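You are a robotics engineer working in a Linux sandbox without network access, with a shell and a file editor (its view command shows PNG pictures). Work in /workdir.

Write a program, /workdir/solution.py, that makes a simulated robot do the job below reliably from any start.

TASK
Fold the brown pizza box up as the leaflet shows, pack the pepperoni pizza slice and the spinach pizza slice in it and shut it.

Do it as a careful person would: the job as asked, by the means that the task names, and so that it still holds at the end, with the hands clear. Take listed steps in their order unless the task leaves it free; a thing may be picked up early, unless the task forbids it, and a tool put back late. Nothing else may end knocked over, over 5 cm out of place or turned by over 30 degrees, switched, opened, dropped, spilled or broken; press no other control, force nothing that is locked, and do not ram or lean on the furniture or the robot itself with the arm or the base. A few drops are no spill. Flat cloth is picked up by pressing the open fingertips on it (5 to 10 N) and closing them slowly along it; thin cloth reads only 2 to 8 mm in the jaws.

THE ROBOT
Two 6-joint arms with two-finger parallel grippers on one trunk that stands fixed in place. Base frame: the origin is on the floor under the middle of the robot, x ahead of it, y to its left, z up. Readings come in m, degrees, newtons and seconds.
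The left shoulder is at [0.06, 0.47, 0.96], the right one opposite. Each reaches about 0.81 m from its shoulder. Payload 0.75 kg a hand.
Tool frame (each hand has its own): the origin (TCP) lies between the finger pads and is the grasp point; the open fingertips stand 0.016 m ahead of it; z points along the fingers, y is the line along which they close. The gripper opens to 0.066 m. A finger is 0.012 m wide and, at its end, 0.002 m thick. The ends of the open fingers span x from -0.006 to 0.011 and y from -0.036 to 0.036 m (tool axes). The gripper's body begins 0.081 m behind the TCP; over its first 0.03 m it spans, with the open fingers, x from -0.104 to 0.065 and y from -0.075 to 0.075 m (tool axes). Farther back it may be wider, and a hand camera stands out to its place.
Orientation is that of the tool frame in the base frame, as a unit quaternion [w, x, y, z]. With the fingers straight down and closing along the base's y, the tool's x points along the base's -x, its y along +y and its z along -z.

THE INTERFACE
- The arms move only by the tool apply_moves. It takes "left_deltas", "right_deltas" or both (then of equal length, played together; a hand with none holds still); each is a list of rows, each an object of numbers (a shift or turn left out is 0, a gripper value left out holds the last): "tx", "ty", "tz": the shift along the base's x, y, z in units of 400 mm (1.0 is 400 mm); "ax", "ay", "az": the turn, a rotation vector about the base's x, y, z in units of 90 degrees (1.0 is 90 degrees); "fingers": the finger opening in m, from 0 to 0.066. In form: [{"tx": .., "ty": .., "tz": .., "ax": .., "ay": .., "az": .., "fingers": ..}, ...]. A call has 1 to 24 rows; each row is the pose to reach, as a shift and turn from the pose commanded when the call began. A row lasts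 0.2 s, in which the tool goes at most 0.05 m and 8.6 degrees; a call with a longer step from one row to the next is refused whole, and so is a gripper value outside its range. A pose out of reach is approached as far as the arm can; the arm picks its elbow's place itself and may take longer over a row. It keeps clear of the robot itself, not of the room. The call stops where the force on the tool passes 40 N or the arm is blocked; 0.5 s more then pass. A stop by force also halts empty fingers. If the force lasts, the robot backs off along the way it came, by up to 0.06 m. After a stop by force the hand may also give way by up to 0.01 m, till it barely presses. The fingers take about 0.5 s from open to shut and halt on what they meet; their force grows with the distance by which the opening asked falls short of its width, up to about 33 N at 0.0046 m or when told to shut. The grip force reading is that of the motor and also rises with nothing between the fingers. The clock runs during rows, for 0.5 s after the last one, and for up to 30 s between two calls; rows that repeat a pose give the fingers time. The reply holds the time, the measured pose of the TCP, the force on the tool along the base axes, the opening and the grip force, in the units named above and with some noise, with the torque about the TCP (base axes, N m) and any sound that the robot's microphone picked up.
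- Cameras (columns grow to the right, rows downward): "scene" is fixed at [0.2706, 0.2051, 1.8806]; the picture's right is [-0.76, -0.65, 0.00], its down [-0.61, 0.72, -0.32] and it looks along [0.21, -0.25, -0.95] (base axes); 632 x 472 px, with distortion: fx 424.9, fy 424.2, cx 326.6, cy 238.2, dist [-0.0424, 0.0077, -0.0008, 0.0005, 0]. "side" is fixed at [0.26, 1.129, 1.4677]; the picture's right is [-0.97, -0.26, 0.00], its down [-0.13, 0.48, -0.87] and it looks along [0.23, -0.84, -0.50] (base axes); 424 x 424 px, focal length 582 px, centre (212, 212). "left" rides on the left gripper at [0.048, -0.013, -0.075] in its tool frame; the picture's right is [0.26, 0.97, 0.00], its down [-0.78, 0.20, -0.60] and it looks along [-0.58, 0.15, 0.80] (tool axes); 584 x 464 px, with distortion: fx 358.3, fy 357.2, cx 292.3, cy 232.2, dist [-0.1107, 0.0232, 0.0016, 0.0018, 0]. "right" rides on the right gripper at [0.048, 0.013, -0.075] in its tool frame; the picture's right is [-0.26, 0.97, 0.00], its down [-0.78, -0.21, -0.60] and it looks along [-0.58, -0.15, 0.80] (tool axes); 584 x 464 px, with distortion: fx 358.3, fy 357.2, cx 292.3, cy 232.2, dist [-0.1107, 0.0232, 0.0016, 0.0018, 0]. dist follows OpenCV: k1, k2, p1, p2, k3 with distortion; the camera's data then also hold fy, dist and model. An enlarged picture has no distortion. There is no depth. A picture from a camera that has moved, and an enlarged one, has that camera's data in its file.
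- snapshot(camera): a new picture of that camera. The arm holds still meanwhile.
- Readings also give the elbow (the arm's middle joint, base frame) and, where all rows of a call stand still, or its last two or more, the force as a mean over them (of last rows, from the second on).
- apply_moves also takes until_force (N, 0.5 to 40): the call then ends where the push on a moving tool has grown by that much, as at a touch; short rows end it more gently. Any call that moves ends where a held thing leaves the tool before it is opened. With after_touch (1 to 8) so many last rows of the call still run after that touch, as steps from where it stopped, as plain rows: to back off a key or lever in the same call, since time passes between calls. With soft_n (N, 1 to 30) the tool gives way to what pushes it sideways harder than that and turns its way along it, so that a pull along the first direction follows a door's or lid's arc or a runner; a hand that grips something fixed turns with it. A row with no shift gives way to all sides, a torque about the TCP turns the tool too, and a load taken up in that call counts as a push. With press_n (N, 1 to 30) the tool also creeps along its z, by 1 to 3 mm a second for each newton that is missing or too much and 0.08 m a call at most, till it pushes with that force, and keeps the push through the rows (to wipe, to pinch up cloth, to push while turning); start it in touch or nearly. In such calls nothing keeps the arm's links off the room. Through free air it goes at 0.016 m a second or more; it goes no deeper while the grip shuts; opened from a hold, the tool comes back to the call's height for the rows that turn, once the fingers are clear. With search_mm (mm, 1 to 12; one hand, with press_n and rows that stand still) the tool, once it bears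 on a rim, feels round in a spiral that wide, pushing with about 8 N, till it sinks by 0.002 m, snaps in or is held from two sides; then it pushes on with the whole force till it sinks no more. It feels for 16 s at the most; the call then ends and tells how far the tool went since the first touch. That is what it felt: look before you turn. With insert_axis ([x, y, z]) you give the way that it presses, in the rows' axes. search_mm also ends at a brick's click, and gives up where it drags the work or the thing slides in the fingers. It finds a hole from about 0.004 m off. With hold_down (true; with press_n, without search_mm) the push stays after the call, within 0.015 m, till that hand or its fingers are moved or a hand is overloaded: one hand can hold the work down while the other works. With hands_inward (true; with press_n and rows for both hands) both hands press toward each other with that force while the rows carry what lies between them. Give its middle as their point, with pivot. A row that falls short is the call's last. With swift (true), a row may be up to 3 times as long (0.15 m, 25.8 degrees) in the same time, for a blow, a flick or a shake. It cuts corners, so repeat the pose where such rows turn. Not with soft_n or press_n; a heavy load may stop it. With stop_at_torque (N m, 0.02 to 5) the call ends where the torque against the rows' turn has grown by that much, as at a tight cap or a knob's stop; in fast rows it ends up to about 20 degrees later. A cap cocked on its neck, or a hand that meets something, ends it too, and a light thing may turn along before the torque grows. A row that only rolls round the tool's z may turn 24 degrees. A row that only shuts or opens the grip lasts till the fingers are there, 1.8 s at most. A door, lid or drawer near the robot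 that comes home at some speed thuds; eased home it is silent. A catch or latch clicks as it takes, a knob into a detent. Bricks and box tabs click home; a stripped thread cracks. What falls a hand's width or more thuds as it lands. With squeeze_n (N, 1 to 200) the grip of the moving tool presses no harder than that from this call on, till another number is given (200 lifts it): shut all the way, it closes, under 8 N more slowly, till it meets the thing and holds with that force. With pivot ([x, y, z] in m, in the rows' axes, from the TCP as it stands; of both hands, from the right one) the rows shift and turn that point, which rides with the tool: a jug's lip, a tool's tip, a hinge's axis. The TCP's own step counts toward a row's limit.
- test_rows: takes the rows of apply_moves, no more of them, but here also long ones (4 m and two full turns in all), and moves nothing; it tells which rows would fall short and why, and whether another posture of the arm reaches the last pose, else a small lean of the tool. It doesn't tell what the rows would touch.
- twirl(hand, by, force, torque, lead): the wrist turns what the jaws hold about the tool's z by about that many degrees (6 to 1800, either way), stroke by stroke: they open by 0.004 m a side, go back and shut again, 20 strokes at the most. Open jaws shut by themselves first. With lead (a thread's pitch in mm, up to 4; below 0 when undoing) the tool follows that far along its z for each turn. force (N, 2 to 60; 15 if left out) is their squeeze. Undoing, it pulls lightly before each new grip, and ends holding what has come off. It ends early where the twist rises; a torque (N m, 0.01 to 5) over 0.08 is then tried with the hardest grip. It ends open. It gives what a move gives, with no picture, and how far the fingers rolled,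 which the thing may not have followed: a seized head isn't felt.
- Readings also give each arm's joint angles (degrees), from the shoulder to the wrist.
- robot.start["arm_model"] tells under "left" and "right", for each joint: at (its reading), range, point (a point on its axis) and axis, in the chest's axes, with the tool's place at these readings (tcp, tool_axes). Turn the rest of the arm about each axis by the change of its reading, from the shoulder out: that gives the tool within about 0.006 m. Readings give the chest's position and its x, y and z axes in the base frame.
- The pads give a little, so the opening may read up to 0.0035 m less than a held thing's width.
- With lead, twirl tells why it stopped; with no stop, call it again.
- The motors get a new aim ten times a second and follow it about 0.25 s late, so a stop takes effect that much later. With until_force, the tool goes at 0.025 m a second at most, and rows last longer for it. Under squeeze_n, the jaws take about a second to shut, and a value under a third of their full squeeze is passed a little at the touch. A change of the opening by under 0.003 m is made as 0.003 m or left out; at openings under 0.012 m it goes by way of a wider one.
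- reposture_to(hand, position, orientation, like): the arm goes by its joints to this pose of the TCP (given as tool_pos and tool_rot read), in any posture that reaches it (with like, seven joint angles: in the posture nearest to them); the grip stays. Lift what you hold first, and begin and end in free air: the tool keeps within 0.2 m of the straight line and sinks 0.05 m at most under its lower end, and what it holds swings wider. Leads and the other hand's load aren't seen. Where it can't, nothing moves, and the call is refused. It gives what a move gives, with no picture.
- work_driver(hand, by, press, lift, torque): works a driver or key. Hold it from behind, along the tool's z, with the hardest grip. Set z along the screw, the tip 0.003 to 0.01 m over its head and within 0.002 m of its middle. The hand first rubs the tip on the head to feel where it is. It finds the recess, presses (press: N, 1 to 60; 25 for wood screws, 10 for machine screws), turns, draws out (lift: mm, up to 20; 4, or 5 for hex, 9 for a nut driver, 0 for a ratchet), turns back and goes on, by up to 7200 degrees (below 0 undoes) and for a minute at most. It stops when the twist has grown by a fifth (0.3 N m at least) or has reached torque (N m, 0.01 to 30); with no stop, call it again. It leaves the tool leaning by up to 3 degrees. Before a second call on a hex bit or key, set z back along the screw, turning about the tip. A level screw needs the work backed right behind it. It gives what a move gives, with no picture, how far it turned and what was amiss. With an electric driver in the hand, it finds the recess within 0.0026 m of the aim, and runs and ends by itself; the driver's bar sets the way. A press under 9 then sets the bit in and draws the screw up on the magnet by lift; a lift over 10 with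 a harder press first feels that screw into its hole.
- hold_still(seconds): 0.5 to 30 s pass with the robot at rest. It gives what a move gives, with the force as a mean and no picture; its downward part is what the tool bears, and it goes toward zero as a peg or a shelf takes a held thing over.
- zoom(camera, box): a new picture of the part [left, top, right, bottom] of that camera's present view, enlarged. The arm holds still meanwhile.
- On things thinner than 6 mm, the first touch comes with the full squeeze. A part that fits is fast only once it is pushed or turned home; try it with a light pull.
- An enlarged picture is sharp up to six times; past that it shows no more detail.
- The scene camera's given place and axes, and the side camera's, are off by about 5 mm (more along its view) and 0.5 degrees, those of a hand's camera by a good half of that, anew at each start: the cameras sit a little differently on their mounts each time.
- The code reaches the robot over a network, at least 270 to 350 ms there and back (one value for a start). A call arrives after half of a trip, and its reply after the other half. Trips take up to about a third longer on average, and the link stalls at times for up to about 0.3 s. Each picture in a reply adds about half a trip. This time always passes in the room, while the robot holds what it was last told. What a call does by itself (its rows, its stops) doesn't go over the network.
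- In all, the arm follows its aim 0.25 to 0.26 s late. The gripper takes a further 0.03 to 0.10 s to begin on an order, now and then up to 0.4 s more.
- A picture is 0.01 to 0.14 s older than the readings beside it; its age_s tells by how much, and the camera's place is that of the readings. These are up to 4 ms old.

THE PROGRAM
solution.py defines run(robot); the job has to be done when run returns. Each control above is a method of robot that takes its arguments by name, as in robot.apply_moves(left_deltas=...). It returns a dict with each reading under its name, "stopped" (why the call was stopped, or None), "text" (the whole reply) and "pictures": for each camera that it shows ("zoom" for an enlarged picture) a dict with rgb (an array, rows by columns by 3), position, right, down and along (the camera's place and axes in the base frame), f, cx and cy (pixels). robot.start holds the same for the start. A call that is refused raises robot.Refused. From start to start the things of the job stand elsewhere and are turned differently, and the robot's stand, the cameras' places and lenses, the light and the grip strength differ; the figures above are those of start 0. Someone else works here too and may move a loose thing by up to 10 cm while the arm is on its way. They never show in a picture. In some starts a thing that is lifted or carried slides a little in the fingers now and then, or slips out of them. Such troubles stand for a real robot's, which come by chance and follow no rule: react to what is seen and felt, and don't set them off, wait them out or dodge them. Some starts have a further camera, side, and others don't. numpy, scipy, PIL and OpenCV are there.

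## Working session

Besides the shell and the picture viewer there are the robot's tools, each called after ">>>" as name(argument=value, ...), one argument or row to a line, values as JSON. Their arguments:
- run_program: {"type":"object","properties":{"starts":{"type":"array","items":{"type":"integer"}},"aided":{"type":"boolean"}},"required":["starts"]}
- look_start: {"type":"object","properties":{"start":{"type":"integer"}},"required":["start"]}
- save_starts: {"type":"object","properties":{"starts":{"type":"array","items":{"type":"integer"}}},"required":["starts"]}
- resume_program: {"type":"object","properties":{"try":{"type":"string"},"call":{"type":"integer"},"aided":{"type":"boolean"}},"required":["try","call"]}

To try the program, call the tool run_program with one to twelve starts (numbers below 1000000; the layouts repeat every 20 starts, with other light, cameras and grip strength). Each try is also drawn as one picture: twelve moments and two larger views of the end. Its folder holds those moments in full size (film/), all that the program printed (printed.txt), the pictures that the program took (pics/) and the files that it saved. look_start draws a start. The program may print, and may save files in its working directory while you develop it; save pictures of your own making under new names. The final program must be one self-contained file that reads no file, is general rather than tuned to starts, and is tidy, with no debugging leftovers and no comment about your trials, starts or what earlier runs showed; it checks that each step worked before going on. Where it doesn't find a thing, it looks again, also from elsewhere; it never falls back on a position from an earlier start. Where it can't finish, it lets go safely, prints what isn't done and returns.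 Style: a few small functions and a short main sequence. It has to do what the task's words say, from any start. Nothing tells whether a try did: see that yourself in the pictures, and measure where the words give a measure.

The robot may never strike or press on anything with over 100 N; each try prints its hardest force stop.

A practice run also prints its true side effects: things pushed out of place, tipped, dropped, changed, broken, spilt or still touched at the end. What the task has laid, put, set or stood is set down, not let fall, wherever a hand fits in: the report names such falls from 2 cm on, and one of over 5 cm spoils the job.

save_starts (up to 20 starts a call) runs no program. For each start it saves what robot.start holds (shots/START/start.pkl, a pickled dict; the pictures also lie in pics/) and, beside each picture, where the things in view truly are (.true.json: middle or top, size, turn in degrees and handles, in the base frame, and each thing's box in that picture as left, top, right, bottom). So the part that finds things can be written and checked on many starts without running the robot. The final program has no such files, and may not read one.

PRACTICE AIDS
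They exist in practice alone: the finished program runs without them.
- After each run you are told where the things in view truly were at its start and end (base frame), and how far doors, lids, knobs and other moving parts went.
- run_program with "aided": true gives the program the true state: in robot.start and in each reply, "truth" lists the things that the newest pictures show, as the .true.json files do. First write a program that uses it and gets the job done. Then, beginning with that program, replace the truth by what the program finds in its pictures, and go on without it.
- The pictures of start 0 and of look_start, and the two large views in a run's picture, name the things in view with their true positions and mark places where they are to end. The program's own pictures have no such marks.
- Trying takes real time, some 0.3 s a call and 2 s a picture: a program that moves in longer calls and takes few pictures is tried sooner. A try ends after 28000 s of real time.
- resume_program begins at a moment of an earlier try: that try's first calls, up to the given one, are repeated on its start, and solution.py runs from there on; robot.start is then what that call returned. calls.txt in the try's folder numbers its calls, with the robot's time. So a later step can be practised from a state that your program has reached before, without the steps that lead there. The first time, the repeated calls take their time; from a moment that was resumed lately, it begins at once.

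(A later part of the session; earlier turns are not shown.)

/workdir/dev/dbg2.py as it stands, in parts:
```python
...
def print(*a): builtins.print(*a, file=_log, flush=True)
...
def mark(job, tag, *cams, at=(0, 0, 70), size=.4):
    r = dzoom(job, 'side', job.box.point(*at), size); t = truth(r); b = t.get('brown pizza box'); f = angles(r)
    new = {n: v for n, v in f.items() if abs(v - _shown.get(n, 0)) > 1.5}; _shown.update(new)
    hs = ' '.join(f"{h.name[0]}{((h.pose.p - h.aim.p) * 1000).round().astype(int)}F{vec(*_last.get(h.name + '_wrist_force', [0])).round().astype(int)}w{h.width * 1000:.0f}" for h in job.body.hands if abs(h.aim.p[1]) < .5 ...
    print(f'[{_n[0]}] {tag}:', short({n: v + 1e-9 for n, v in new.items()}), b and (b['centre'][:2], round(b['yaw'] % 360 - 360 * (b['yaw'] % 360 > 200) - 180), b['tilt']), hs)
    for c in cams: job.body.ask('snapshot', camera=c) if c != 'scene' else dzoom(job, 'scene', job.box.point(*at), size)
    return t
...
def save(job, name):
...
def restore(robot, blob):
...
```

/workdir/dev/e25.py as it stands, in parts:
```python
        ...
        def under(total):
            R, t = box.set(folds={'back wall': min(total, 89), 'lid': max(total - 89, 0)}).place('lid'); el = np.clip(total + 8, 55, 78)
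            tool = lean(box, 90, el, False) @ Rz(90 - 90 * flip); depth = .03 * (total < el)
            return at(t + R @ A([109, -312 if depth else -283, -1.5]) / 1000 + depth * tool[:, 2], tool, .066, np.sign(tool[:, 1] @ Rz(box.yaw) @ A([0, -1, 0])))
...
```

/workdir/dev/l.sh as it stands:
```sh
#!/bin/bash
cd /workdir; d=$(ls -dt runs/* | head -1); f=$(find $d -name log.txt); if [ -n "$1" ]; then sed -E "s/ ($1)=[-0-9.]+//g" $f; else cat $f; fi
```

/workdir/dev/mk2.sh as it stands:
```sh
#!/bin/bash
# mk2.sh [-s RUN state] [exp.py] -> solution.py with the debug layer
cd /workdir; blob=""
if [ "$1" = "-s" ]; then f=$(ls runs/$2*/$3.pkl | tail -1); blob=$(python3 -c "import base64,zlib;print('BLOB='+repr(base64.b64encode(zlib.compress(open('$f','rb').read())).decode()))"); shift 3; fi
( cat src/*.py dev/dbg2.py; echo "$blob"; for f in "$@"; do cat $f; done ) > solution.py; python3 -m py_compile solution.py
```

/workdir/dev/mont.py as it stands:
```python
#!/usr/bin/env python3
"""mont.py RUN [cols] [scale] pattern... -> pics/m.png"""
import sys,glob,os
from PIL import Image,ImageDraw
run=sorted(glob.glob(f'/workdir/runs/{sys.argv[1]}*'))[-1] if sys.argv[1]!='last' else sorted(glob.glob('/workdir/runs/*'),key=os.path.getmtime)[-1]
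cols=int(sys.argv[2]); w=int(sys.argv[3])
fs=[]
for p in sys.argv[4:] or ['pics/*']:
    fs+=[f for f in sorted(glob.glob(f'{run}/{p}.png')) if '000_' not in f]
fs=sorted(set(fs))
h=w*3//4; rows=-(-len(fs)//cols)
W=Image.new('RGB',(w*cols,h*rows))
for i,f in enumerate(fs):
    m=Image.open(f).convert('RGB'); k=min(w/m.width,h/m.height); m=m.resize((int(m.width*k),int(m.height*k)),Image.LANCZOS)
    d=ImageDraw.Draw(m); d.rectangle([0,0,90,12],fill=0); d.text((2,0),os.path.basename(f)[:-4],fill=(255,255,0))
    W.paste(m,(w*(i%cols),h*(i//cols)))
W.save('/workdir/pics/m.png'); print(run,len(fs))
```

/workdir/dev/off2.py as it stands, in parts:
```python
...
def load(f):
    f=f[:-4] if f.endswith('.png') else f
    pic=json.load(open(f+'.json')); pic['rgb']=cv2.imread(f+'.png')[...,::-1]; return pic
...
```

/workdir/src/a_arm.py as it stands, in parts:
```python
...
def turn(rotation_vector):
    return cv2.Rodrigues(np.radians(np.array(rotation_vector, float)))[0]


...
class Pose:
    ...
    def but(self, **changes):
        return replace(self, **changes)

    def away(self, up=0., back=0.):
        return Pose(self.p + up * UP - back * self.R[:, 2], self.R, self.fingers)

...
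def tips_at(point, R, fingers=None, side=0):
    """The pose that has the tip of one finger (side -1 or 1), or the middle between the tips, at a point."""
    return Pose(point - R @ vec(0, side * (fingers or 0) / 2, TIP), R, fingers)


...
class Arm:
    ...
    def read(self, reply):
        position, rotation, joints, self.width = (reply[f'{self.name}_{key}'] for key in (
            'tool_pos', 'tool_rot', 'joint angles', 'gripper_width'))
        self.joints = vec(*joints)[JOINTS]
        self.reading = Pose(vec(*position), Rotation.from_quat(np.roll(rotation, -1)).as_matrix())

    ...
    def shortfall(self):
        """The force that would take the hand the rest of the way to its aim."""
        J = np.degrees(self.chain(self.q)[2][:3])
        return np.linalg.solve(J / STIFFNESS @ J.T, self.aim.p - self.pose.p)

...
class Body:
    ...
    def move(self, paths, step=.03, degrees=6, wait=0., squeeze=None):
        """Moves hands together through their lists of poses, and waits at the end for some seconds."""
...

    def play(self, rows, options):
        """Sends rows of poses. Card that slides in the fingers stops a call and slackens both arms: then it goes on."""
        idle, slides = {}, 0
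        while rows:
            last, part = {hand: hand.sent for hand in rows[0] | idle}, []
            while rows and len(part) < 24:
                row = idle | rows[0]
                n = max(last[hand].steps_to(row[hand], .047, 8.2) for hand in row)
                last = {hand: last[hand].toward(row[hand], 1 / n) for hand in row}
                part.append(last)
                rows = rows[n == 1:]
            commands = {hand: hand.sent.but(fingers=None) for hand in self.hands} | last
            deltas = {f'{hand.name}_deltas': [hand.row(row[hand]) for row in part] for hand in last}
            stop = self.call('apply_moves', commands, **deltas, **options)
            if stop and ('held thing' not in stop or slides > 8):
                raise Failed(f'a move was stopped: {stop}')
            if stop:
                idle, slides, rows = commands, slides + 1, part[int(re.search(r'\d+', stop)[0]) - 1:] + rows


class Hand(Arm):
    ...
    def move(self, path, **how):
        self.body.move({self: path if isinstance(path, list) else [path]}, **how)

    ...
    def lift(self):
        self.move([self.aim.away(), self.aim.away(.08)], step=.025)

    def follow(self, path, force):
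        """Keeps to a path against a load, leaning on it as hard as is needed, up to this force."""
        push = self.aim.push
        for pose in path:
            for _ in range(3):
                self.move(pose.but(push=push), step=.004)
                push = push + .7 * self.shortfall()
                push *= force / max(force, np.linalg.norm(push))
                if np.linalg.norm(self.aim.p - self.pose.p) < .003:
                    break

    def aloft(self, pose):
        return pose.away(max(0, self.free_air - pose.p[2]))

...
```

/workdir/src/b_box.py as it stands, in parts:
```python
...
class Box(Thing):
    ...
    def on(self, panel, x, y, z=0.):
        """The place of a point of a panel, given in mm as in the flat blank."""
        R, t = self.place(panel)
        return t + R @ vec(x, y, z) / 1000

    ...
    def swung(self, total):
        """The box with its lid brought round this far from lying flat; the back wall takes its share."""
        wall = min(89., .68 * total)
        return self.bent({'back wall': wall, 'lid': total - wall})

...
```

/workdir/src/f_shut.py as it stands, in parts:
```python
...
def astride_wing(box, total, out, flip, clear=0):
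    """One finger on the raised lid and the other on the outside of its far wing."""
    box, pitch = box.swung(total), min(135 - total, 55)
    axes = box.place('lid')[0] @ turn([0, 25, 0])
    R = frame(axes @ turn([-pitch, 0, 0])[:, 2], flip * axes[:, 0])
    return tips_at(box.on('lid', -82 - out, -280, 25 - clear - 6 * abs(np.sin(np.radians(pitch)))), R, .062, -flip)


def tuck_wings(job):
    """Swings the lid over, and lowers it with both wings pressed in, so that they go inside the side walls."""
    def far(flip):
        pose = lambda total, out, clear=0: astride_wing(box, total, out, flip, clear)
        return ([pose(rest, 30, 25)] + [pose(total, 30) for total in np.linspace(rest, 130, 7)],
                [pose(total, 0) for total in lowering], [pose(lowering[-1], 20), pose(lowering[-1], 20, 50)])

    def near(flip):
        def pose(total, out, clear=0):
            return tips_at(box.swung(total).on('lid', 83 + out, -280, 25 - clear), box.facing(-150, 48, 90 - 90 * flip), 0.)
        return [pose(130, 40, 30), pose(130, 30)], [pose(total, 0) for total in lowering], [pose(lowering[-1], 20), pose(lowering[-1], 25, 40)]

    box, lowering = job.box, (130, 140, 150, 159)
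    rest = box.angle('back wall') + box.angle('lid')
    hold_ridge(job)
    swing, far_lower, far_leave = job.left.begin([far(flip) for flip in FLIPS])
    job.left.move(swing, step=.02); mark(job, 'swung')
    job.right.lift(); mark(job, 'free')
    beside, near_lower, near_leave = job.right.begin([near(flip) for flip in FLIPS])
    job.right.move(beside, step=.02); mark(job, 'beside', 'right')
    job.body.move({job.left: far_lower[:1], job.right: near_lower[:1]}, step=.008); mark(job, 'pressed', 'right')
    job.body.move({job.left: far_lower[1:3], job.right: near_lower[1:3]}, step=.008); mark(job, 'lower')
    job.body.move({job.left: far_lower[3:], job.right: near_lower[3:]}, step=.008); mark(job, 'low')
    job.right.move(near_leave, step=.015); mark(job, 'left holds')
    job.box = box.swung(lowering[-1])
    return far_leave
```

>>> resume_program(
  try="045_start12",
  call=331,
  aided=true,
)

```text
start 12: the program ran to its end; ended at 678 s after 50 calls; force stops 0; side effects: none; picture: runs/051_start12/film.png
truly, at the start (base frame, m): brown pizza box middle [0.466, 0.235, 0.741], turned -179.0 degrees; pepperoni pizza slice middle [0.537, -0.281, 0.763], turned -80.0 degrees; brown pizza box inside top [0.466, 0.233, 0.743], turned -179.0 degrees; spinach pizza slice middle [0.672, -0.264, 0.763], turned -87.0 degrees; brown pizza box right back ear middle [0.354, 0.111, 0.741], turned to 0.0 degrees (shut 90.0, open 0.0); brown pizza box right side middle [0.35, 0.232, 0.741], turned to 0.0 degrees (shut 90.0, open 0.0); brown pizza box back wall middle [0.469, 0.114, 0.741], turned to -0.0 degrees (shut 90.0, open 0.0); brown pizza box right lid wing middle [0.366, -0.008, 0.741], turned to 0.0 degrees (shut 90.0, open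 0.0); brown pizza box lid middle [0.472, -0.002, 0.741], turned to 0.0 degrees (shut 90.0, open 0.0); brown pizza box right front ear middle [0.347, 0.354, 0.741], turned to -0.0 degrees (shut 90.0, open 0.0); brown pizza box left back ear middle [0.584, 0.117, 0.741], turned to 0.0 degrees (shut 90.0, open 0.0); brown pizza box front wall middle [0.463, 0.355, 0.741], turned to -0.0 degrees (shut 90.0, open 0.0); brown pizza box left side middle [0.582, 0.237, 0.741], turned to 0.0 degrees (shut 90.0, open 0.0); brown pizza box wall top middle [0.462, 0.383, 0.741], turned to -0.0 degrees (shut 90.0, open 0.0); brown pizza box left lid wing middle [0.578, -0.002, 0.741], turned to 0.0 degrees (shut 90.0, open 0.0); brown pizza box lid flap middle [0.475, -0.113, 0.741], turned to 0.0 degrees (shut 90.0, open 0.0)
truly, at the end (base frame, m): brown pizza box middle [0.408, 0.054, 0.741], turned -2.0 degrees; pepperoni pizza slice middle [0.366, 0.063, 0.754], turned -2.0 degrees; brown pizza box inside top [0.408, 0.056, 0.743], turned -2.0 degrees; spinach pizza slice middle [0.446, 0.062, 0.754], turned -2.0 degrees; brown pizza box right side middle [0.5, 0.051, 0.766], turned to 89.0 degrees (shut 90.0, open 0.0); brown pizza box right front ear middle [0.467, -0.041, 0.766], turned to 89.6 degrees (shut 90.0, open 0.0); brown pizza box wall top middle [0.404, -0.039, 0.79], turned to 86.6 degrees (shut 90.0, open 0.0); brown pizza box left side middle [0.316, 0.058, 0.766], turned to 89.0 degrees (shut 90.0, open 0.0); brown pizza box inner wall middle [0.404, -0.035, 0.766], turned to 92.5 degrees (shut 90.0, open 0.0); brown pizza box front wall middle [0.404, -0.043, 0.766], turned to 89.4 degrees (shut 90.0, open 0.0); brown pizza box left front ear middle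 [0.342, -0.037, 0.766], turned to 89.6 degrees (shut 90.0, open 0.0); brown pizza box right back ear middle [0.476, 0.144, 0.766], turned to 92.6 degrees (shut 90.0, open 0.0); brown pizza box left back ear middle [0.346, 0.151, 0.766], turned to 87.5 degrees (shut 90.0, open 0.0); brown pizza box back wall middle [0.412, 0.175, 0.745], turned to 7.6 degrees (shut 90.0, open 0.0); brown pizza box right lid wing middle [0.511, 0.277, 0.798], turned to 64.1 degrees (shut 90.0, open 0.0); brown pizza box lid middle [0.416, 0.284, 0.782], turned to 13.9 degrees (shut 90.0, open 0.0)
truly, parts that move: brown pizza box right back ear turns from 90 (shut) to 0 (open) degrees: 0 at the start, 0 to 92.7 on the way, 92.6 at the end; brown pizza box right side turns from 90 (shut) to 0 (open) degrees: 0 at the start, 0 to 89.1 on the way, 89 at the end; brown pizza box back wall turns from 90 (shut) to 0 (open) degrees: -0 at the start, -0 to 28 on the way, 7.6 at the end; brown pizza box right lid wing turns from 90 (shut) to 0 (open) degrees: 0 at the start, 0 to 64.2 on the way, 64.1 at the end; brown pizza box lid turns from 90 (shut) to 0 (open) degrees: 0 at the start, 0 to 18.1 on the way, 13.9 at the end; brown pizza box right front ear turns from 90 (shut) to 0 (open) degrees: -0 at the start, -0 to 89.6 on the way, 89.6 at the end; brown pizza box left back ear turns from 90 (shut) to 0 (open) degrees: 0 at the start, 0 to 87.6 on the way, 87.5 at the end; brown pizza box front wall turns from 90 (shut) to 0 (open) degrees: -0 at the start, -0 to 89.4 on the way, 89.4 at the end
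```

```bash
cd /workdir; dev/l.sh; python3 dev/mont.py last 4 420 'pics/*'
```

```text
[10] packed: bw=28 f=67 fw=89 iw=93 lbe=88 ls=89 lw=64 l=18 rbe=93 rs=89 rw=64 wt=87 ([0.402, 0.056], -183, 0) r[0 1 1]F[ 2  2 -6]w62
[([0.362, 0.064, 0.754], -3.0, 0), ([0.672, -0.264, 0.763], -87.0, 0)]
[22] packed:  ([0.408, 0.054], -182, 0) r[-1  2  3]F[ 3  4 -6]w62
[([0.366, 0.063, 0.754], -2.0, 0), ([0.446, 0.062, 0.754], -2.0, 0)]
SAVED s13 at call 26
[34] swung: bw=8 l=14 rfe=90 ([0.408, 0.054], -182, 0) l[0 0 2]F[-9  5  3]w62 r[-1  0  1]F[ 0  0 21]w62
[36] free:  ([0.408, 0.054], -182, 0) l[0 0 2]F[-3  2  1]w62 r[1 1 3]F[ 2  1 -6]w62
[40] beside:  ([0.408, 0.054], -182, 0) l[ 0 -1  1]F[-3  2  1]w62 r[1 0 2]F[ 2  8 -4]w31
[43] pressed: lfe=90 ([0.408, 0.054], -182, 0) l[ 0  0 -2]F[ 22 -11  -3]w62 r[1 1 2]F[-3 -9  1]w0
[46] lower:  ([0.408, 0.054], -182, 0) l[0 0 0]F[-15  10   3]w62 r[0 1 1]F[0 1 3]w0
[48] low:  ([0.408, 0.054], -182, 0) l[1 1 0]F[2 0 2]w62 r[-1  1  1]F[0 2 4]w0
[50] left holds:  ([0.408, 0.054], -182, 0) l[ 1  1 -1]F[0 0 3]w62 r[1 1 3]F[ 1  1 -7]w0
SAVED s14 at call 50
/workdir/runs/051_start12 15
```

View /workdir/pics/m.png

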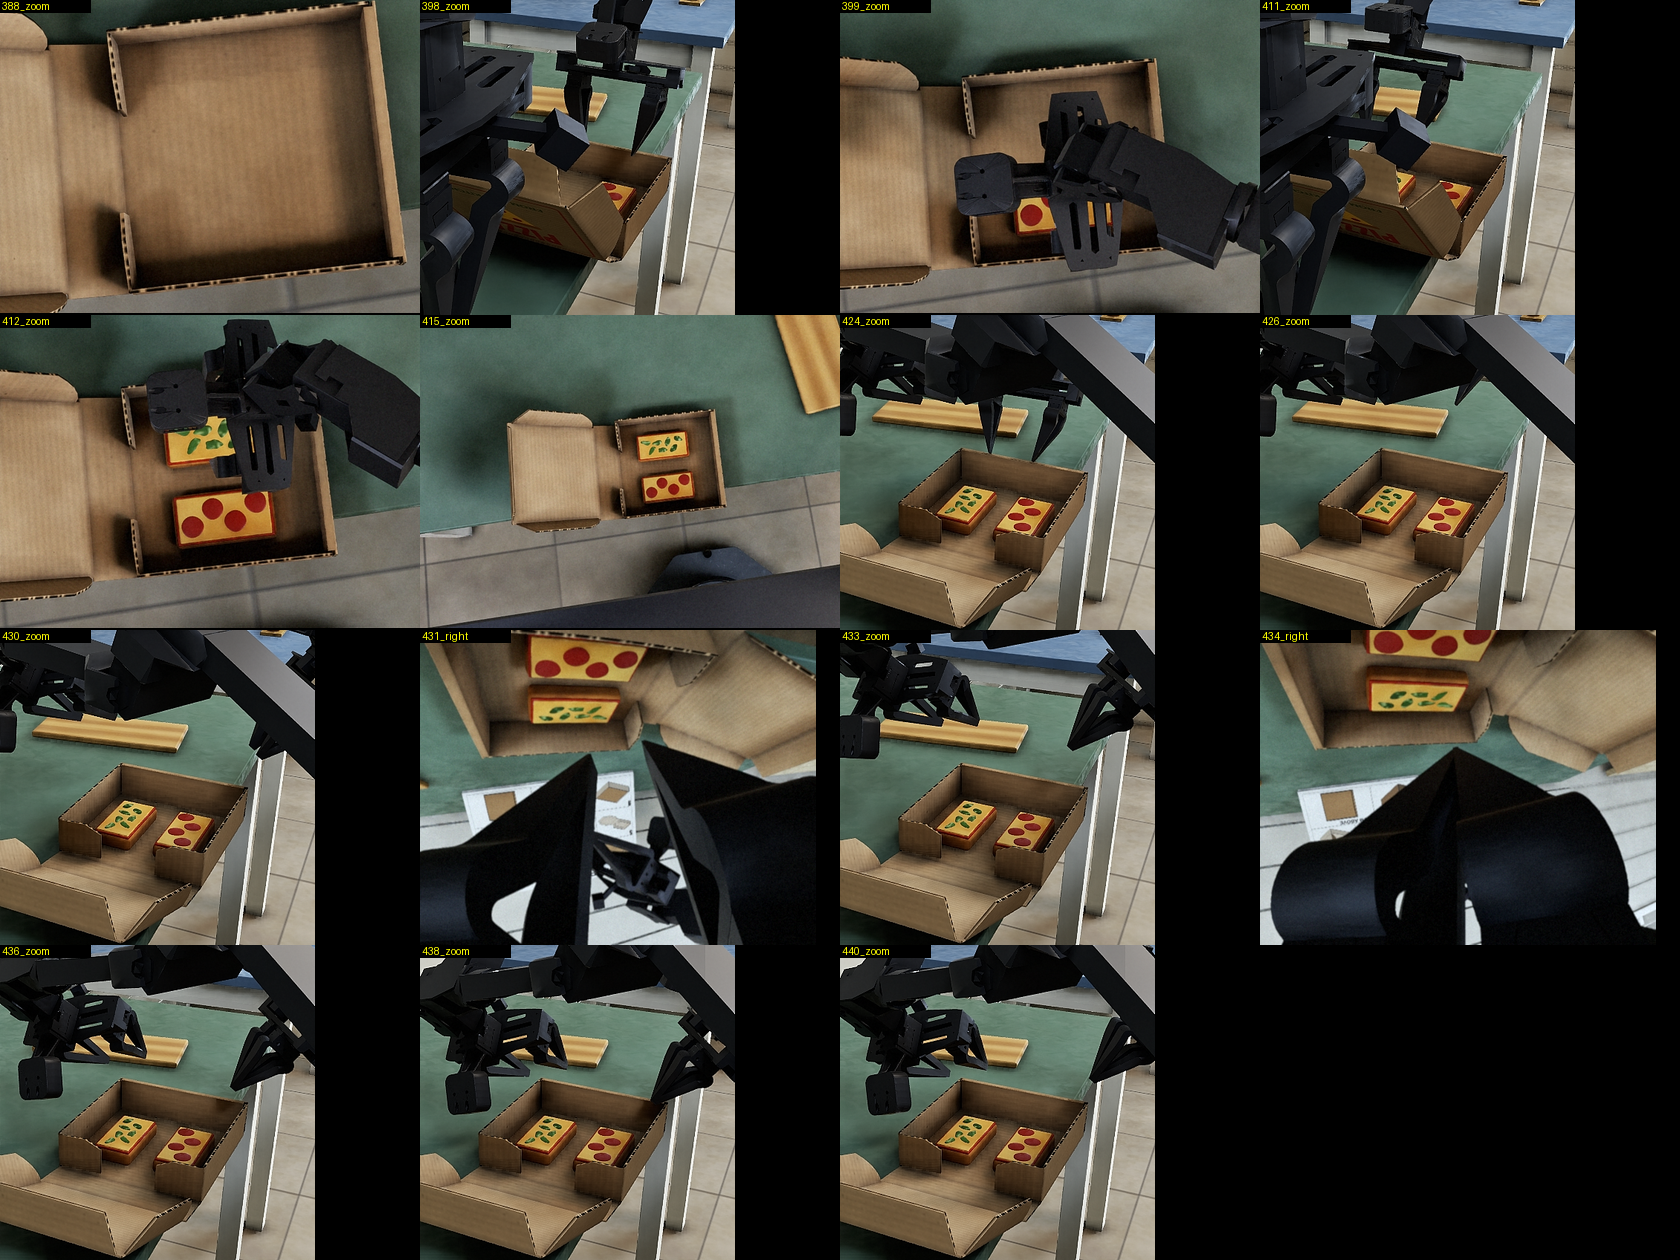

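```bash
cd /workdir; python3 - <<'E'
s=open('src/f_shut.py').read()
s=s.replace("box, pitch = box.swung(total), min(135 - total, 55)","box, pitch = box.swung(total), np.clip(total - 35, 10, 45) + 90 - total")
s=s.replace("""        return ([pose(rest, 30, 25)] + [pose(total, 30) for total in np.linspace(rest, 130, 7)],""","""        under = pose(rest, 30, 20)
        return ([under.away(back=.08), under] + [pose(total, 30) for total in np.linspace(rest, 130, 7)],""")
open('src/f_shut.py','w').write(s)
E
cat > dev/e30.py <<'E'
def run(robot):
    job=restore(robot,BLOB)
    leave=tuck_wings(job); job.leave=leave; save(job,'s14')
E
dev/mk2.sh -s 051 s13 dev/e30.py; dev/mock2.py v; tail -30 runs/051*/calls.txt | cut -c1-100 | head -8
```

```text
posture press hold_ridge right [1.8] [ 41.  30.  84.  32.  47. 116.]
posture tuck_wings run left [0.4, 0.3] [-11.  42.  66.  68. 111.  48.]
posture tuck_wings run right [1.9, -inf] [ 78.  32.  83. -43.  45.  77.]
mock ok [15, 86] 1 s
352 634.0 s apply_moves
353 634.3 s zoom
354 634.8 s zoom
355 636.3 s apply_moves
356 639.0 s reposture_to
357 639.3 s zoom
358 642.5 s reposture_to
359 643.9 s apply_moves
```

```bash
cd /workdir; python3 - <<'E'
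s=open('src/f_shut.py').read()
s=s.replace("turn([0, 25, 0])","turn([0, np.interp(total, (50, 120), (0, 25)), 0])")
s=s.replace("tips_at(box.on('lid', -82 - out, -280, 25 - clear - 6 * abs(np.sin(np.radians(pitch)))), R, .062, -flip)","tips_at(box.on('lid', -26 - out, -280, -1.5 - clear - 6 * abs(np.sin(np.radians(pitch)))), R, .062, flip)")
open('src/f_shut.py','w').write(s)
E
dev/mk2.sh -s 051 s13 dev/e30.py; dev/mock2.py v; python3 -c "
import pickle;print(pickle.load(open('shots/12/start.pkl','rb'))['arm_model']['left']['range'])"
```

```text
posture press hold_ridge right [1.8] [ 41.  30.  84.  32.  47. 116.]
posture tuck_wings run left [0.4, 0.4] [-15.  31.  87.  72. 100.  59.]
posture tuck_wings run right [1.9, -inf] [ 78.  32.  83. -43.  45.  77.]
mock ok [15, 87] 1 s
[[-175.0, 175.0], [-104.0, 70.0], [0.0, 0.0], [2.0, 178.0], [-175.0, 175.0], [-105.0, 126.0], [-175.0, 175.0]]
```

>>> resume_program(
  try="051_start12",
  call=357,
  aided=true,
)

```text
start 12: the program ran to its end; ended at 678 s after 24 calls; force stops 0; side effects: pizza box lid is still touched; pizza box flap is still touched; picture: runs/052_start12/film.png
truly, at the start (base frame, m): brown pizza box middle [0.466, 0.235, 0.741], turned -179.0 degrees; pepperoni pizza slice middle [0.537, -0.281, 0.763], turned -80.0 degrees; brown pizza box inside top [0.466, 0.233, 0.743], turned -179.0 degrees; spinach pizza slice middle [0.672, -0.264, 0.763], turned -87.0 degrees; brown pizza box right back ear middle [0.354, 0.111, 0.741], turned to 0.0 degrees (shut 90.0, open 0.0); brown pizza box right side middle [0.35, 0.232, 0.741], turned to 0.0 degrees (shut 90.0, open 0.0); brown pizza box back wall middle [0.469, 0.114, 0.741], turned to -0.0 degrees (shut 90.0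, open 0.0); brown pizza box right lid wing middle [0.366, -0.008, 0.741], turned to 0.0 degrees (shut 90.0, open 0.0); brown pizza box lid middle [0.472, -0.002, 0.741], turned to 0.0 degrees (shut 90.0, open 0.0); brown pizza box right front ear middle [0.347, 0.354, 0.741], turned to -0.0 degrees (shut 90.0, open 0.0); brown pizza box left back ear middle [0.584, 0.117, 0.741], turned to 0.0 degrees (shut 90.0, open 0.0); brown pizza box front wall middle [0.463, 0.355, 0.741], turned to -0.0 degrees (shut 90.0, open 0.0); brown pizza box left side middle [0.582, 0.237, 0.741], turned to 0.0 degrees (shut 90.0, open 0.0); brown pizza box wall top middle [0.462, 0.383, 0.741], turned to -0.0 degrees (shut 90.0, open 0.0); brown pizza box left lid wing middle [0.578, -0.002, 0.741], turned to 0.0 degrees (shut 90.0, open 0.0); brown pizza box lid flap middle [0.475, -0.113, 0.741], turned to 0.0 degrees (shut 90.0, open 0.0)
truly, at the end (base frame, m): brown pizza box middle [0.39, 0.036, 0.741], turned -38.0 degrees; pepperoni pizza slice middle [0.357, 0.065, 0.754], turned -36.0 degrees; brown pizza box inside top [0.391, 0.037, 0.743], turned -38.0 degrees; spinach pizza slice middle [0.428, 0.021, 0.754], turned -37.0 degrees; brown pizza box right lid wing middle [0.478, -0.012, 0.842], turned to 50.3 degrees (shut 90.0, open 0.0); brown pizza box lid middle [0.407, 0.058, 0.851], turned to 47.3 degrees (shut 90.0, open 0.0); brown pizza box lid flap middle [0.355, -0.011, 0.905], turned to 62.1 degrees (shut 90.0, open 0.0); brown pizza box left lid wing middle [0.321, 0.109, 0.842], turned to 50.3 degrees (shut 90.0, open 0.0); brown pizza box right back ear middle [0.497, 0.068, 0.766], turned to 96.5 degrees (shut 90.0, open 0.0); brown pizza box right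 side middle [0.463, -0.02, 0.766], turned to 88.9 degrees (shut 90.0, open 0.0); brown pizza box wall top middle [0.333, -0.038, 0.79], turned to 86.6 degrees (shut 90.0, open 0.0); brown pizza box left side middle [0.317, 0.092, 0.766], turned to 88.9 degrees (shut 90.0, open 0.0); brown pizza box back wall middle [0.449, 0.112, 0.766], turned to 90.7 degrees (shut 90.0, open 0.0); brown pizza box inner wall middle [0.335, -0.035, 0.766], turned to 92.5 degrees (shut 90.0, open 0.0); brown pizza box front wall middle [0.331, -0.041, 0.766], turned to 89.4 degrees (shut 90.0, open 0.0); brown pizza box left back ear middle [0.394, 0.147, 0.766], turned to 96.0 degrees (shut 90.0, open 0.0)
truly, parts that move: brown pizza box right back ear turns from 90 (shut) to 0 (open) degrees: 0 at the start, 0 to 97.5 on the way, 96.5 at the end; brown pizza box right side turns from 90 (shut) to 0 (open) degrees: 0 at the start, 0 to 89.1 on the way, 88.9 at the end; brown pizza box back wall turns from 90 (shut) to 0 (open) degrees: -0 at the start, -0 to 90.8 on the way, 90.7 at the end; brown pizza box right lid wing turns from 90 (shut) to 0 (open) degrees: 0 at the start, 0 to 64.2 on the way, 50.3 at the end; brown pizza box lid turns from 90 (shut) to 0 (open) degrees: 0 at the start, 0 to 47.3 on the way, 47.3 at the end; brown pizza box right front ear turns from 90 (shut) to 0 (open) degrees: -0 at the start, -0 to -0 on the way, -0 at the end; brown pizza box left back ear turns from 90 (shut) to 0 (open) degrees: 0 at the start, 0 to 97 on the way, 96 at the end; brown pizza box front wall turns from 90 (shut) to 0 (open) degrees: -0 at the start, -0 to 89.4 on the way, 89.4 at the end
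```

```bash
cd /workdir; dev/l.sh; python3 dev/mont.py last 4 420 'pics/*'
```

```text
[8] swung: bw=91 f=67 fw=89 iw=93 lbe=90 ls=89 lw=64 l=38 rbe=93 rs=89 rw=64 wt=87 ([0.408, 0.054], -182, 0) l[2 1 2]F[0 0 3]w62 r[-1  0  0]F[ 0 -1 20]w62
[10] free:  ([0.408, 0.054], -182, 0) l[1 1 0]F[-10   6   2]w62 r[1 0 5]F[ 1  0 -5]w62
[14] beside: bw=87 ([0.404, 0.073], -210, 0) l[1 1 0]F[-8  5  3]w62 r[1 1 2]F[ 3 12 -4]w47
[17] pressed: bw=91 l=36 ([0.399, 0.069], -212, 0) l[ 3  3 -2]F[ 22 -11  -2]w62 r[0 2 2]F[-3 -9  1]w0
[20] lower: lw=62 l=43 rw=62 ([0.394, 0.048], -216, 0) l[ 7  4 10]F[-12  11  10]w62 r[-1  1  0]F[0 1 4]w0
[22] low: lbe=94 lw=57 rbe=94 rw=57 ([0.39, 0.036], -217, 0) l[11  6 16]F[ 6  2 14]w63 r[0 1 0]F[0 2 4]w0
[24] left holds: f=62 lbe=97 lw=50 l=47 rbe=97 rw=50 ([0.39, 0.036], -218, 0) l[ 9  2 12]F[ 6  0 10]w62 r[ 0 -1  0]F[ 0  0 -8]w0
SAVED s14 at call 24
/workdir/runs/052_start12 10
```

View /workdir/pics/m.png

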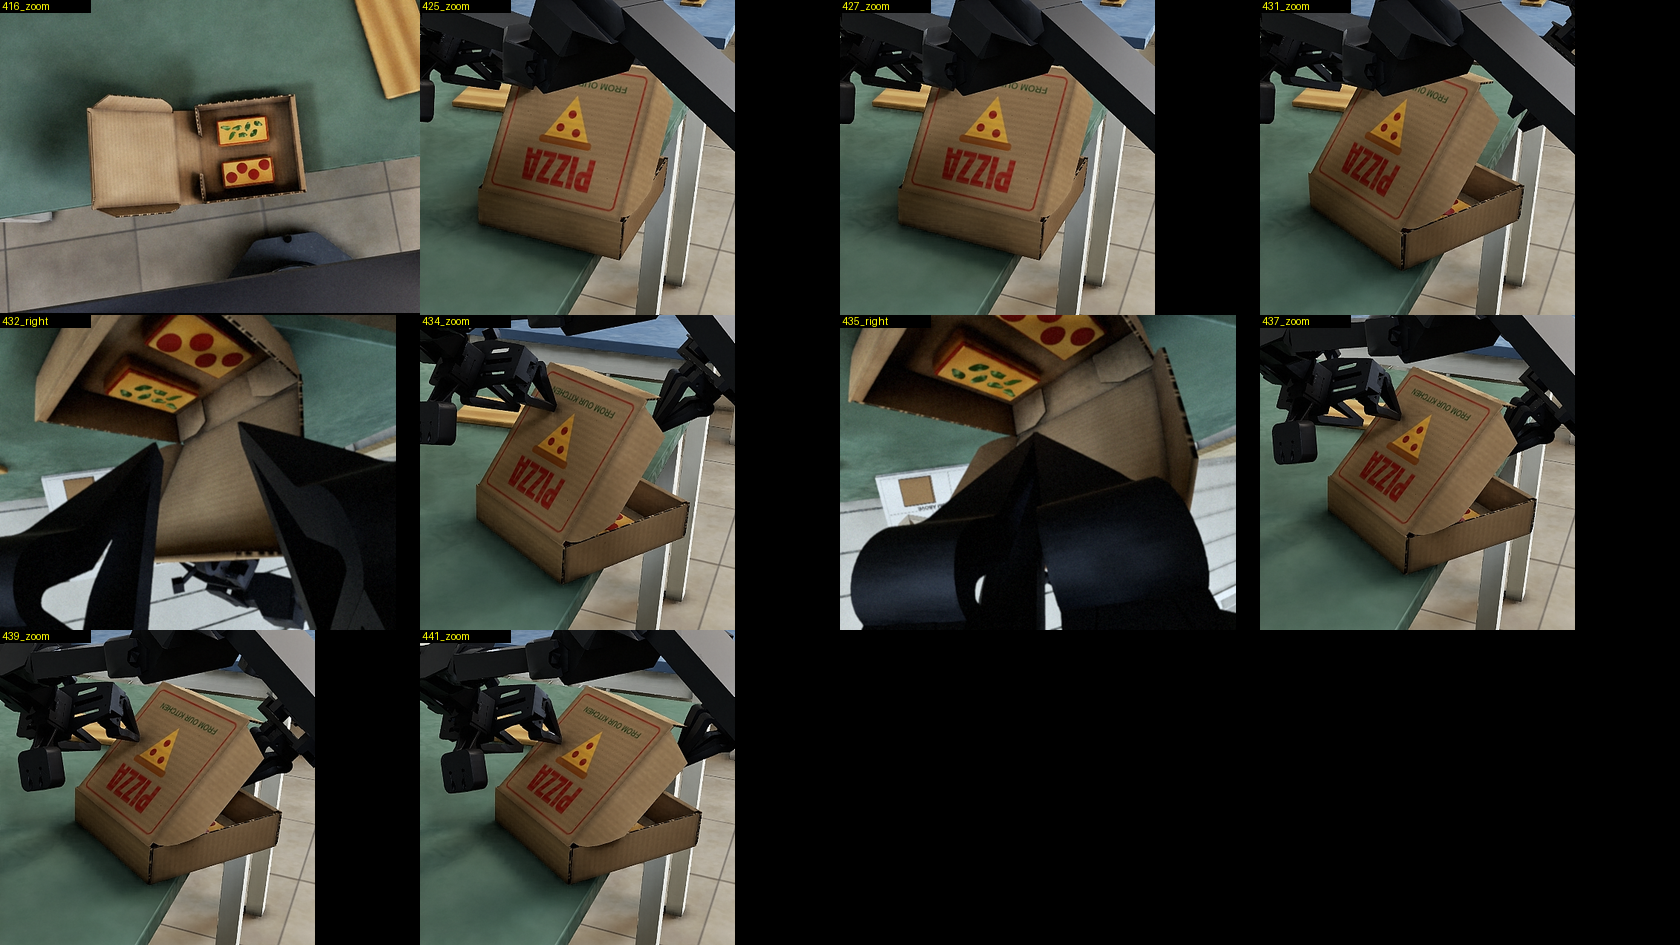

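```bash
cd /workdir; python3 - <<'E'
s=open('src/f_shut.py').read()
s=s.replace("return [pose(130, 40, 30), pose(130, 30)],","return [pose(130, 70).away(back=.04), pose(130, 30)],")
s=s.replace("job.right.lift(); mark(job, 'free')","job.right.move([job.right.aim.away(), job.right.aim.away(.02, .06), job.right.aim.away(.02, .12).but(fingers=0)]); mark(job, 'free')")
s=s.replace("    job.right.move(beside, step=.02);","    mark(job, 'travelled'); job.right.move(beside, step=.02);")
open('src/f_shut.py','w').write(s)
E
dev/mk2.sh -s 051 s13 dev/e30.py; dev/mock2.py v
```

```text
posture press hold_ridge right [1.8] [ 41.  30.  84.  32.  47. 116.]
posture tuck_wings run left [0.4, 0.4] [-15.  31.  87.  72. 100.  59.]
posture tuck_wings run right [1.9, -inf] [ 84.  24.  94. -47.  47.  86.]
mock ok [14, 90] 1 s
```

>>> resume_program(
  try="051_start12",
  call=357,
  aided=true,
)

```text
start 12: the program ran to its end; ended at 679 s after 24 calls; force stops 0; side effects: pizza box lid is still touched; pizza box right dust is still touched; picture: runs/053_start12/film.png
truly, at the start (base frame, m): brown pizza box middle [0.466, 0.235, 0.741], turned -179.0 degrees; pepperoni pizza slice middle [0.537, -0.281, 0.763], turned -80.0 degrees; brown pizza box inside top [0.466, 0.233, 0.743], turned -179.0 degrees; spinach pizza slice middle [0.672, -0.264, 0.763], turned -87.0 degrees; brown pizza box right back ear middle [0.354, 0.111, 0.741], turned to 0.0 degrees (shut 90.0, open 0.0); brown pizza box right side middle [0.35, 0.232, 0.741], turned to 0.0 degrees (shut 90.0, open 0.0); brown pizza box back wall middle [0.469, 0.114, 0.741], turned to -0.0 degrees (shut 90.0, open 0.0); brown pizza box right lid wing middle [0.366, -0.008, 0.741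], turned to 0.0 degrees (shut 90.0, open 0.0); brown pizza box lid middle [0.472, -0.002, 0.741], turned to 0.0 degrees (shut 90.0, open 0.0); brown pizza box right front ear middle [0.347, 0.354, 0.741], turned to -0.0 degrees (shut 90.0, open 0.0); brown pizza box left back ear middle [0.584, 0.117, 0.741], turned to 0.0 degrees (shut 90.0, open 0.0); brown pizza box front wall middle [0.463, 0.355, 0.741], turned to -0.0 degrees (shut 90.0, open 0.0); brown pizza box left side middle [0.582, 0.237, 0.741], turned to 0.0 degrees (shut 90.0, open 0.0); brown pizza box wall top middle [0.462, 0.383, 0.741], turned to -0.0 degrees (shut 90.0, open 0.0); brown pizza box left lid wing middle [0.578, -0.002, 0.741], turned to 0.0 degrees (shut 90.0, open 0.0); brown pizza box lid flap middle [0.475, -0.113, 0.741], turned to 0.0 degrees (shut 90.0, open 0.0)
truly, at the end (base frame, m): brown pizza box middle [0.413, 0.014, 0.741], turned -4.0 degrees; pepperoni pizza slice middle [0.372, 0.025, 0.754], turned -4.0 degrees; brown pizza box inside top [0.414, 0.016, 0.743], turned -4.0 degrees; spinach pizza slice middle [0.452, 0.021, 0.754], turned -4.0 degrees; brown pizza box right lid wing middle [0.507, 0.026, 0.847], turned to 73.0 degrees (shut 90.0, open 0.0); brown pizza box left lid wing middle [0.324, 0.039, 0.847], turned to 76.4 degrees (shut 90.0, open 0.0); brown pizza box lid middle [0.416, 0.048, 0.857], turned to 41.8 degrees (shut 90.0, open 0.0); brown pizza box left side middle [0.322, 0.02, 0.766], turned to 88.8 degrees (shut 90.0, open 0.0); brown pizza box right side middle [0.505, 0.008, 0.766], turned to 88.7 degrees (shut 90.0, open 0.0); brown pizza box lid flap middle [0.41, -0.032, 0.918], turned to 66.5 degrees (shut 90.0, open 0.0); brown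 pizza box back wall middle [0.42, 0.11, 0.766], turned to 90.7 degrees (shut 90.0, open 0.0); brown pizza box left back ear middle [0.355, 0.11, 0.766], turned to 93.1 degrees (shut 90.0, open 0.0); brown pizza box wall top middle [0.407, -0.079, 0.79], turned to 86.6 degrees (shut 90.0, open 0.0); brown pizza box inner wall middle [0.407, -0.075, 0.766], turned to 92.5 degrees (shut 90.0, open 0.0); brown pizza box front wall middle [0.407, -0.083, 0.766], turned to 89.4 degrees (shut 90.0, open 0.0); serving board middle [0.604, -0.273, 0.746], turned -83.0 degrees
truly, parts that move: brown pizza box right back ear turns from 90 (shut) to 0 (open) degrees: 0 at the start, 0 to 93.6 on the way, 93.6 at the end; brown pizza box right side turns from 90 (shut) to 0 (open) degrees: 0 at the start, 0 to 89 on the way, 88.7 at the end; brown pizza box back wall turns from 90 (shut) to 0 (open) degrees: -0 at the start, -0 to 90.7 on the way, 90.7 at the end; brown pizza box right lid wing turns from 90 (shut) to 0 (open) degrees: 0 at the start, 0 to 74.8 on the way, 73 at the end; brown pizza box lid turns from 90 (shut) to 0 (open) degrees: 0 at the start, 0 to 41.8 on the way, 41.8 at the end; brown pizza box right front ear turns from 90 (shut) to 0 (open) degrees: -0 at the start, -0 to -0 on the way, -0 at the end; brown pizza box left back ear turns from 90 (shut) to 0 (open) degrees: 0 at the start, 0 to 93.1 on the way, 93.1 at the end; brown pizza box front wall turns from 90 (shut) to 0 (open) degrees: -0 at the start, -0 to 89.4 on the way, 89.4 at the end
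```

```bash
cd /workdir; dev/l.sh; python3 dev/mont.py last 4 400 'pics/*'
```

```text
[8] swung: bw=91 f=67 fw=89 iw=93 lbe=90 ls=89 lw=64 l=40 rbe=93 rs=89 rw=64 wt=87 ([0.408, 0.054], -182, 0) l[ 1  0 -2]F[ 5 -1 -1]w62 r[-1  0  0]F[-2 -2 22]w62
[10] free:  ([0.408, 0.054], -182, 0) l[ -1   1 -12]F[12 -5 -3]w62 r[ 0 -1  1]F[ 6  5 -4]w43
[12] travelled:  ([0.408, 0.054], -182, 0) l[ -1   1 -12]F[11 -5 -3]w62 r[ 0 -2 -4]F[0 0 3]w0
[14] beside:  ([0.408, 0.054], -182, 0) l[ -1   1 -12]F[ 9 -4 -2]w62 r[2 1 1]F[-3 -9  2]w0
[17] pressed: lw=77 l=38 rw=75 ([0.408, 0.053], -183, 0) l[10  9 -1]F[20 -8 -2]w62 r[-13   8   2]F[-7 -9  2]w0
[20] lower: l=42 ([0.411, 0.027], -183, 0) l[16  9 16]F[-2  6 12]w62 r[-9  5  0]F[-1  2  3]w0
[22] low: lbe=93 rw=73 ([0.413, 0.014], -184, 0) l[19  9 29]F[-5 14 24]w63 r[-1  2  0]F[-2  1  4]w0
[24] left holds:  ([0.413, 0.014], -184, 0) l[19  9 28]F[-6 10 21]w63 r[0 1 4]F[ 1  2 -6]w0
SAVED s14 at call 24
/workdir/runs/053_start12 11
```

View /workdir/pics/m.png

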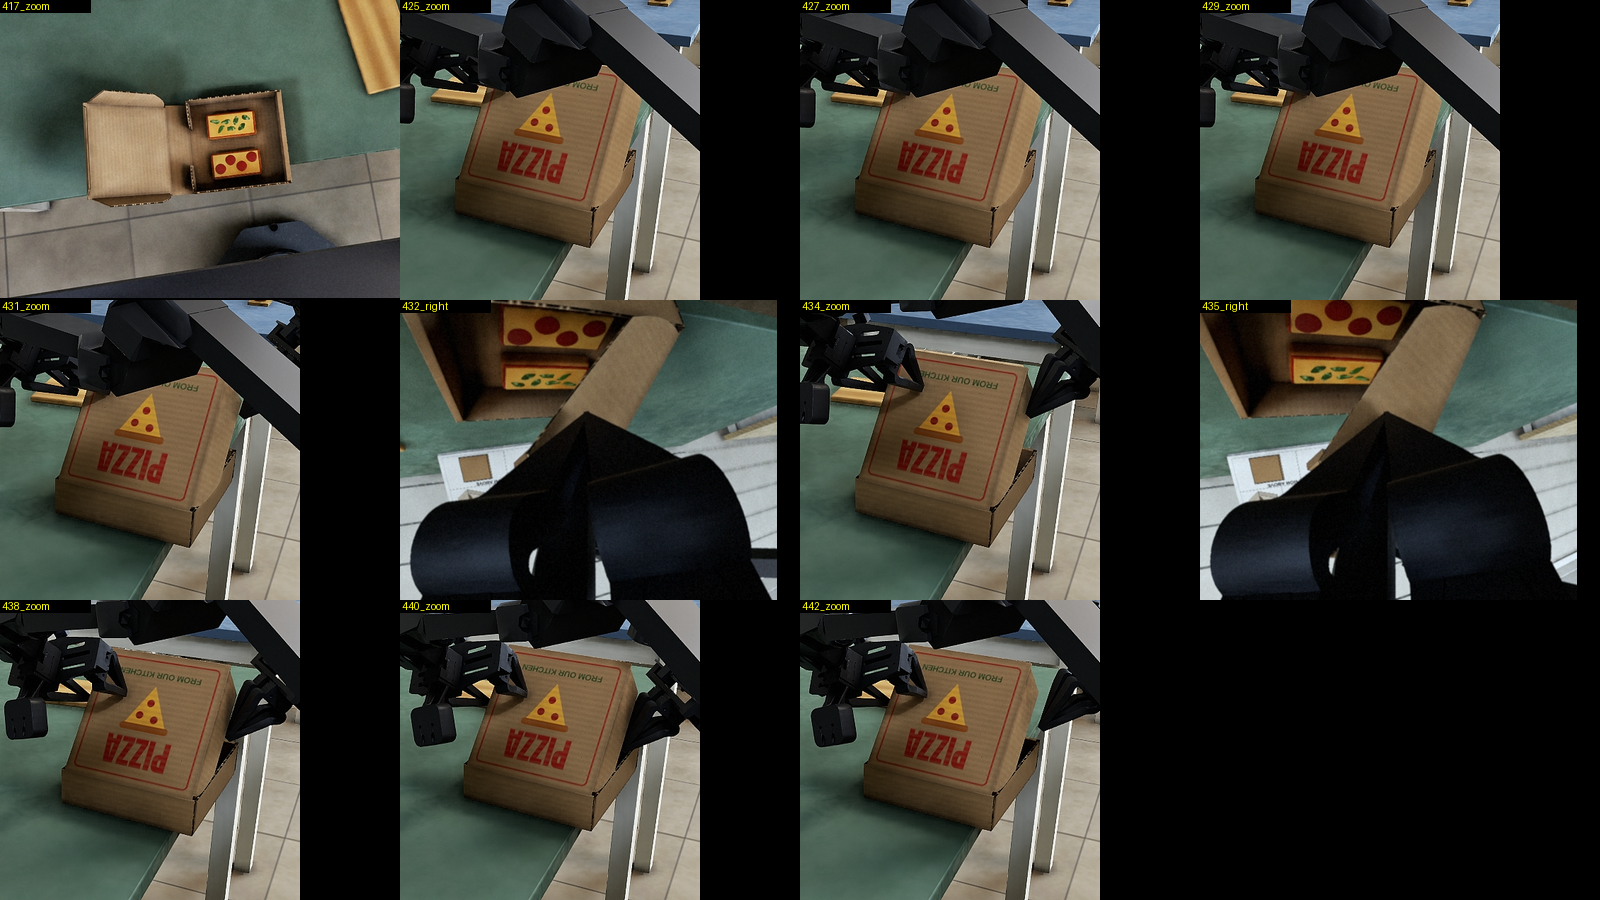

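```bash
cd /workdir; python3 - <<'E'
s=open('src/a_arm.py').read()
a=s.index("    def follow(self, path, force):"); b=s.index("    def aloft(self")
s=s[:a]+s[b:]
s=s.replace('''    def play(self, rows, options):''','''    def follow(self, paths, force):
        """Keeps hands to their paths against a load, leaning on it as hard as is needed, up to this force."""
        pushes = {hand: hand.aim.push for hand in paths}
        for aims in zip(*paths.values()):
            for _ in range(3):
                self.move({hand: [aim.but(push=pushes[hand])] for hand, aim in zip(paths, aims)}, step=.005)
                for hand in paths:
                    push = pushes[hand] + .7 * hand.shortfall()
                    pushes[hand] = push * force / max(force, np.linalg.norm(push))
                if all(np.linalg.norm(hand.aim.p - hand.pose.p) < .003 for hand in paths):
                    break

    def play(self, rows, options):''')
open('src/a_arm.py','w').write(s)
s=open('src/f_shut.py').read()
a=s.index("    job.body.move({job.left: far_lower[:1]"); b=s.index("    job.right.move(near_leave")
s=s[:a]+'''    for i in range(len(lowering)):
        job.body.follow({job.left: far_lower[i:i + 1], job.right: near_lower[i:i + 1]}, 10); mark(job, f'{lowering[i]} {job.left.aim.push.round(1)} {job.right.aim.push.round(1)} {job.left.joints.round()}')
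'''+s[b:]
s=s.replace("[pose(total, 0) for total in lowering]","[pose(total, -3) for total in lowering]").replace("(130, 140, 150, 159)","(128, 134, 140, 147, 153, 159)").replace("130, 7","128, 7").replace("pose(130,","pose(128,")
open('src/f_shut.py','w').write(s)
E
dev/mk2.sh -s 051 s13 dev/e30.py; dev/mock2.py v
```

```text
posture press hold_ridge right [1.8] [ 41.  30.  84.  32.  47. 116.]
posture tuck_wings run left [0.4, 0.4] [-15.  31.  87.  72. 100.  59.]
posture tuck_wings run right [1.9, -inf] [ 84.  24.  93. -46.  47.  85.]
mock ok [17, 110] 1 s
```

>>> resume_program(
  try="051_start12",
  call=357,
  aided=true,
)

```text
start 12: the program ran to its end; ended at 698 s after 41 calls; force stops 0; side effects: pizza box lid is still touched; pizza box left dust is still touched; pizza box left side is still touched; picture: runs/054_start12/film.png
truly, at the start (base frame, m): brown pizza box middle [0.466, 0.235, 0.741], turned -179.0 degrees; pepperoni pizza slice middle [0.537, -0.281, 0.763], turned -80.0 degrees; brown pizza box inside top [0.466, 0.233, 0.743], turned -179.0 degrees; spinach pizza slice middle [0.672, -0.264, 0.763], turned -87.0 degrees; brown pizza box right back ear middle [0.354, 0.111, 0.741], turned to 0.0 degrees (shut 90.0, open 0.0); brown pizza box right side middle [0.35, 0.232, 0.741], turned to 0.0 degrees (shut 90.0, open 0.0); brown pizza box back wall middle [0.469, 0.114, 0.741], turned to -0.0 degrees (shut 90.0, open 0.0); brown pizza box right lid wing middle [0.366, -0.008, 0.741], turned to 0.0 degrees (shut 90.0, open 0.0); brown pizza box lid middle [0.472, -0.002, 0.741], turned to 0.0 degrees (shut 90.0, open 0.0); brown pizza box right front ear middle [0.347, 0.354, 0.741], turned to -0.0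 degrees (shut 90.0, open 0.0); brown pizza box left back ear middle [0.584, 0.117, 0.741], turned to 0.0 degrees (shut 90.0, open 0.0); brown pizza box front wall middle [0.463, 0.355, 0.741], turned to -0.0 degrees (shut 90.0, open 0.0); brown pizza box left side middle [0.582, 0.237, 0.741], turned to 0.0 degrees (shut 90.0, open 0.0); brown pizza box wall top middle [0.462, 0.383, 0.741], turned to -0.0 degrees (shut 90.0, open 0.0); brown pizza box left lid wing middle [0.578, -0.002, 0.741], turned to 0.0 degrees (shut 90.0, open 0.0); brown pizza box lid flap middle [0.475, -0.113, 0.741], turned to 0.0 degrees (shut 90.0, open 0.0)
truly, at the end (base frame, m): brown pizza box middle [0.377, 0.06, 0.77], turned -23.0 degrees; pepperoni pizza slice middle [0.347, 0.081, 0.794], turned -21.0 degrees; spinach pizza slice middle [0.419, 0.053, 0.769], turned -22.0 degrees; brown pizza box left front ear middle [0.294, -0.006, 0.813], turned to 89.6 degrees (shut 90.0, open 0.0); brown pizza box right lid wing middle [0.473, 0.024, 0.8], turned to 87.1 degrees (shut 90.0, open 0.0); brown pizza box lid middle [0.404, 0.062, 0.844], turned to 73.2 degrees (shut 90.0, open 0.0); brown pizza box left lid wing middle [0.324, 0.085, 0.854], turned to 105.2 degrees (shut 90.0, open 0.0); brown pizza box left side middle [0.303, 0.091, 0.821], turned to 88.9 degrees (shut 90.0, open 0.0); brown pizza box right side middle [0.465, 0.024, 0.764], turned to 89.0 degrees (shut 90.0, open 0.0); brown pizza box wall top middle [0.355, -0.032, 0.816], turned to 86.6 degrees (shut 90.0, open 0.0); brown pizza box inner wall middle [0.35, -0.025, 0.793], turned to 92.6 degrees (shut 90.0, open 0.0); brown pizza box front wall middle [0.347, -0.032, 0.793], turned to 89.4 degrees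 (shut 90.0, open 0.0); brown pizza box lid flap middle [0.37, -0.035, 0.861], turned to 53.3 degrees (shut 90.0, open 0.0); brown pizza box right back ear middle [0.477, 0.119, 0.773], turned to 92.5 degrees (shut 90.0, open 0.0); brown pizza box back wall middle [0.422, 0.148, 0.793], turned to 87.8 degrees (shut 90.0, open 0.0); brown pizza box left back ear middle [0.363, 0.168, 0.813], turned to 89.4 degrees (shut 90.0, open 0.0)
truly, parts that move: brown pizza box right back ear turns from 90 (shut) to 0 (open) degrees: 0 at the start, 0 to 92.6 on the way, 92.5 at the end; brown pizza box right side turns from 90 (shut) to 0 (open) degrees: 0 at the start, 0 to 89 on the way, 89 at the end; brown pizza box back wall turns from 90 (shut) to 0 (open) degrees: -0 at the start, -0 to 90.5 on the way, 87.8 at the end; brown pizza box right lid wing turns from 90 (shut) to 0 (open) degrees: 0 at the start, 0 to 94.3 on the way, 87.1 at the end; brown pizza box lid turns from 90 (shut) to 0 (open) degrees: 0 at the start, 0 to 73.2 on the way, 73.2 at the end; brown pizza box right front ear turns from 90 (shut) to 0 (open) degrees: -0 at the start, -0 to -0 on the way, -0 at the end; brown pizza box left back ear turns from 90 (shut) to 0 (open) degrees: 0 at the start, 0 to 90.1 on the way, 89.4 at the end; brown pizza box front wall turns from 90 (shut) to 0 (open) degrees: -0 at the start, -0 to 89.5 on the way, 89.4 at the end
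```

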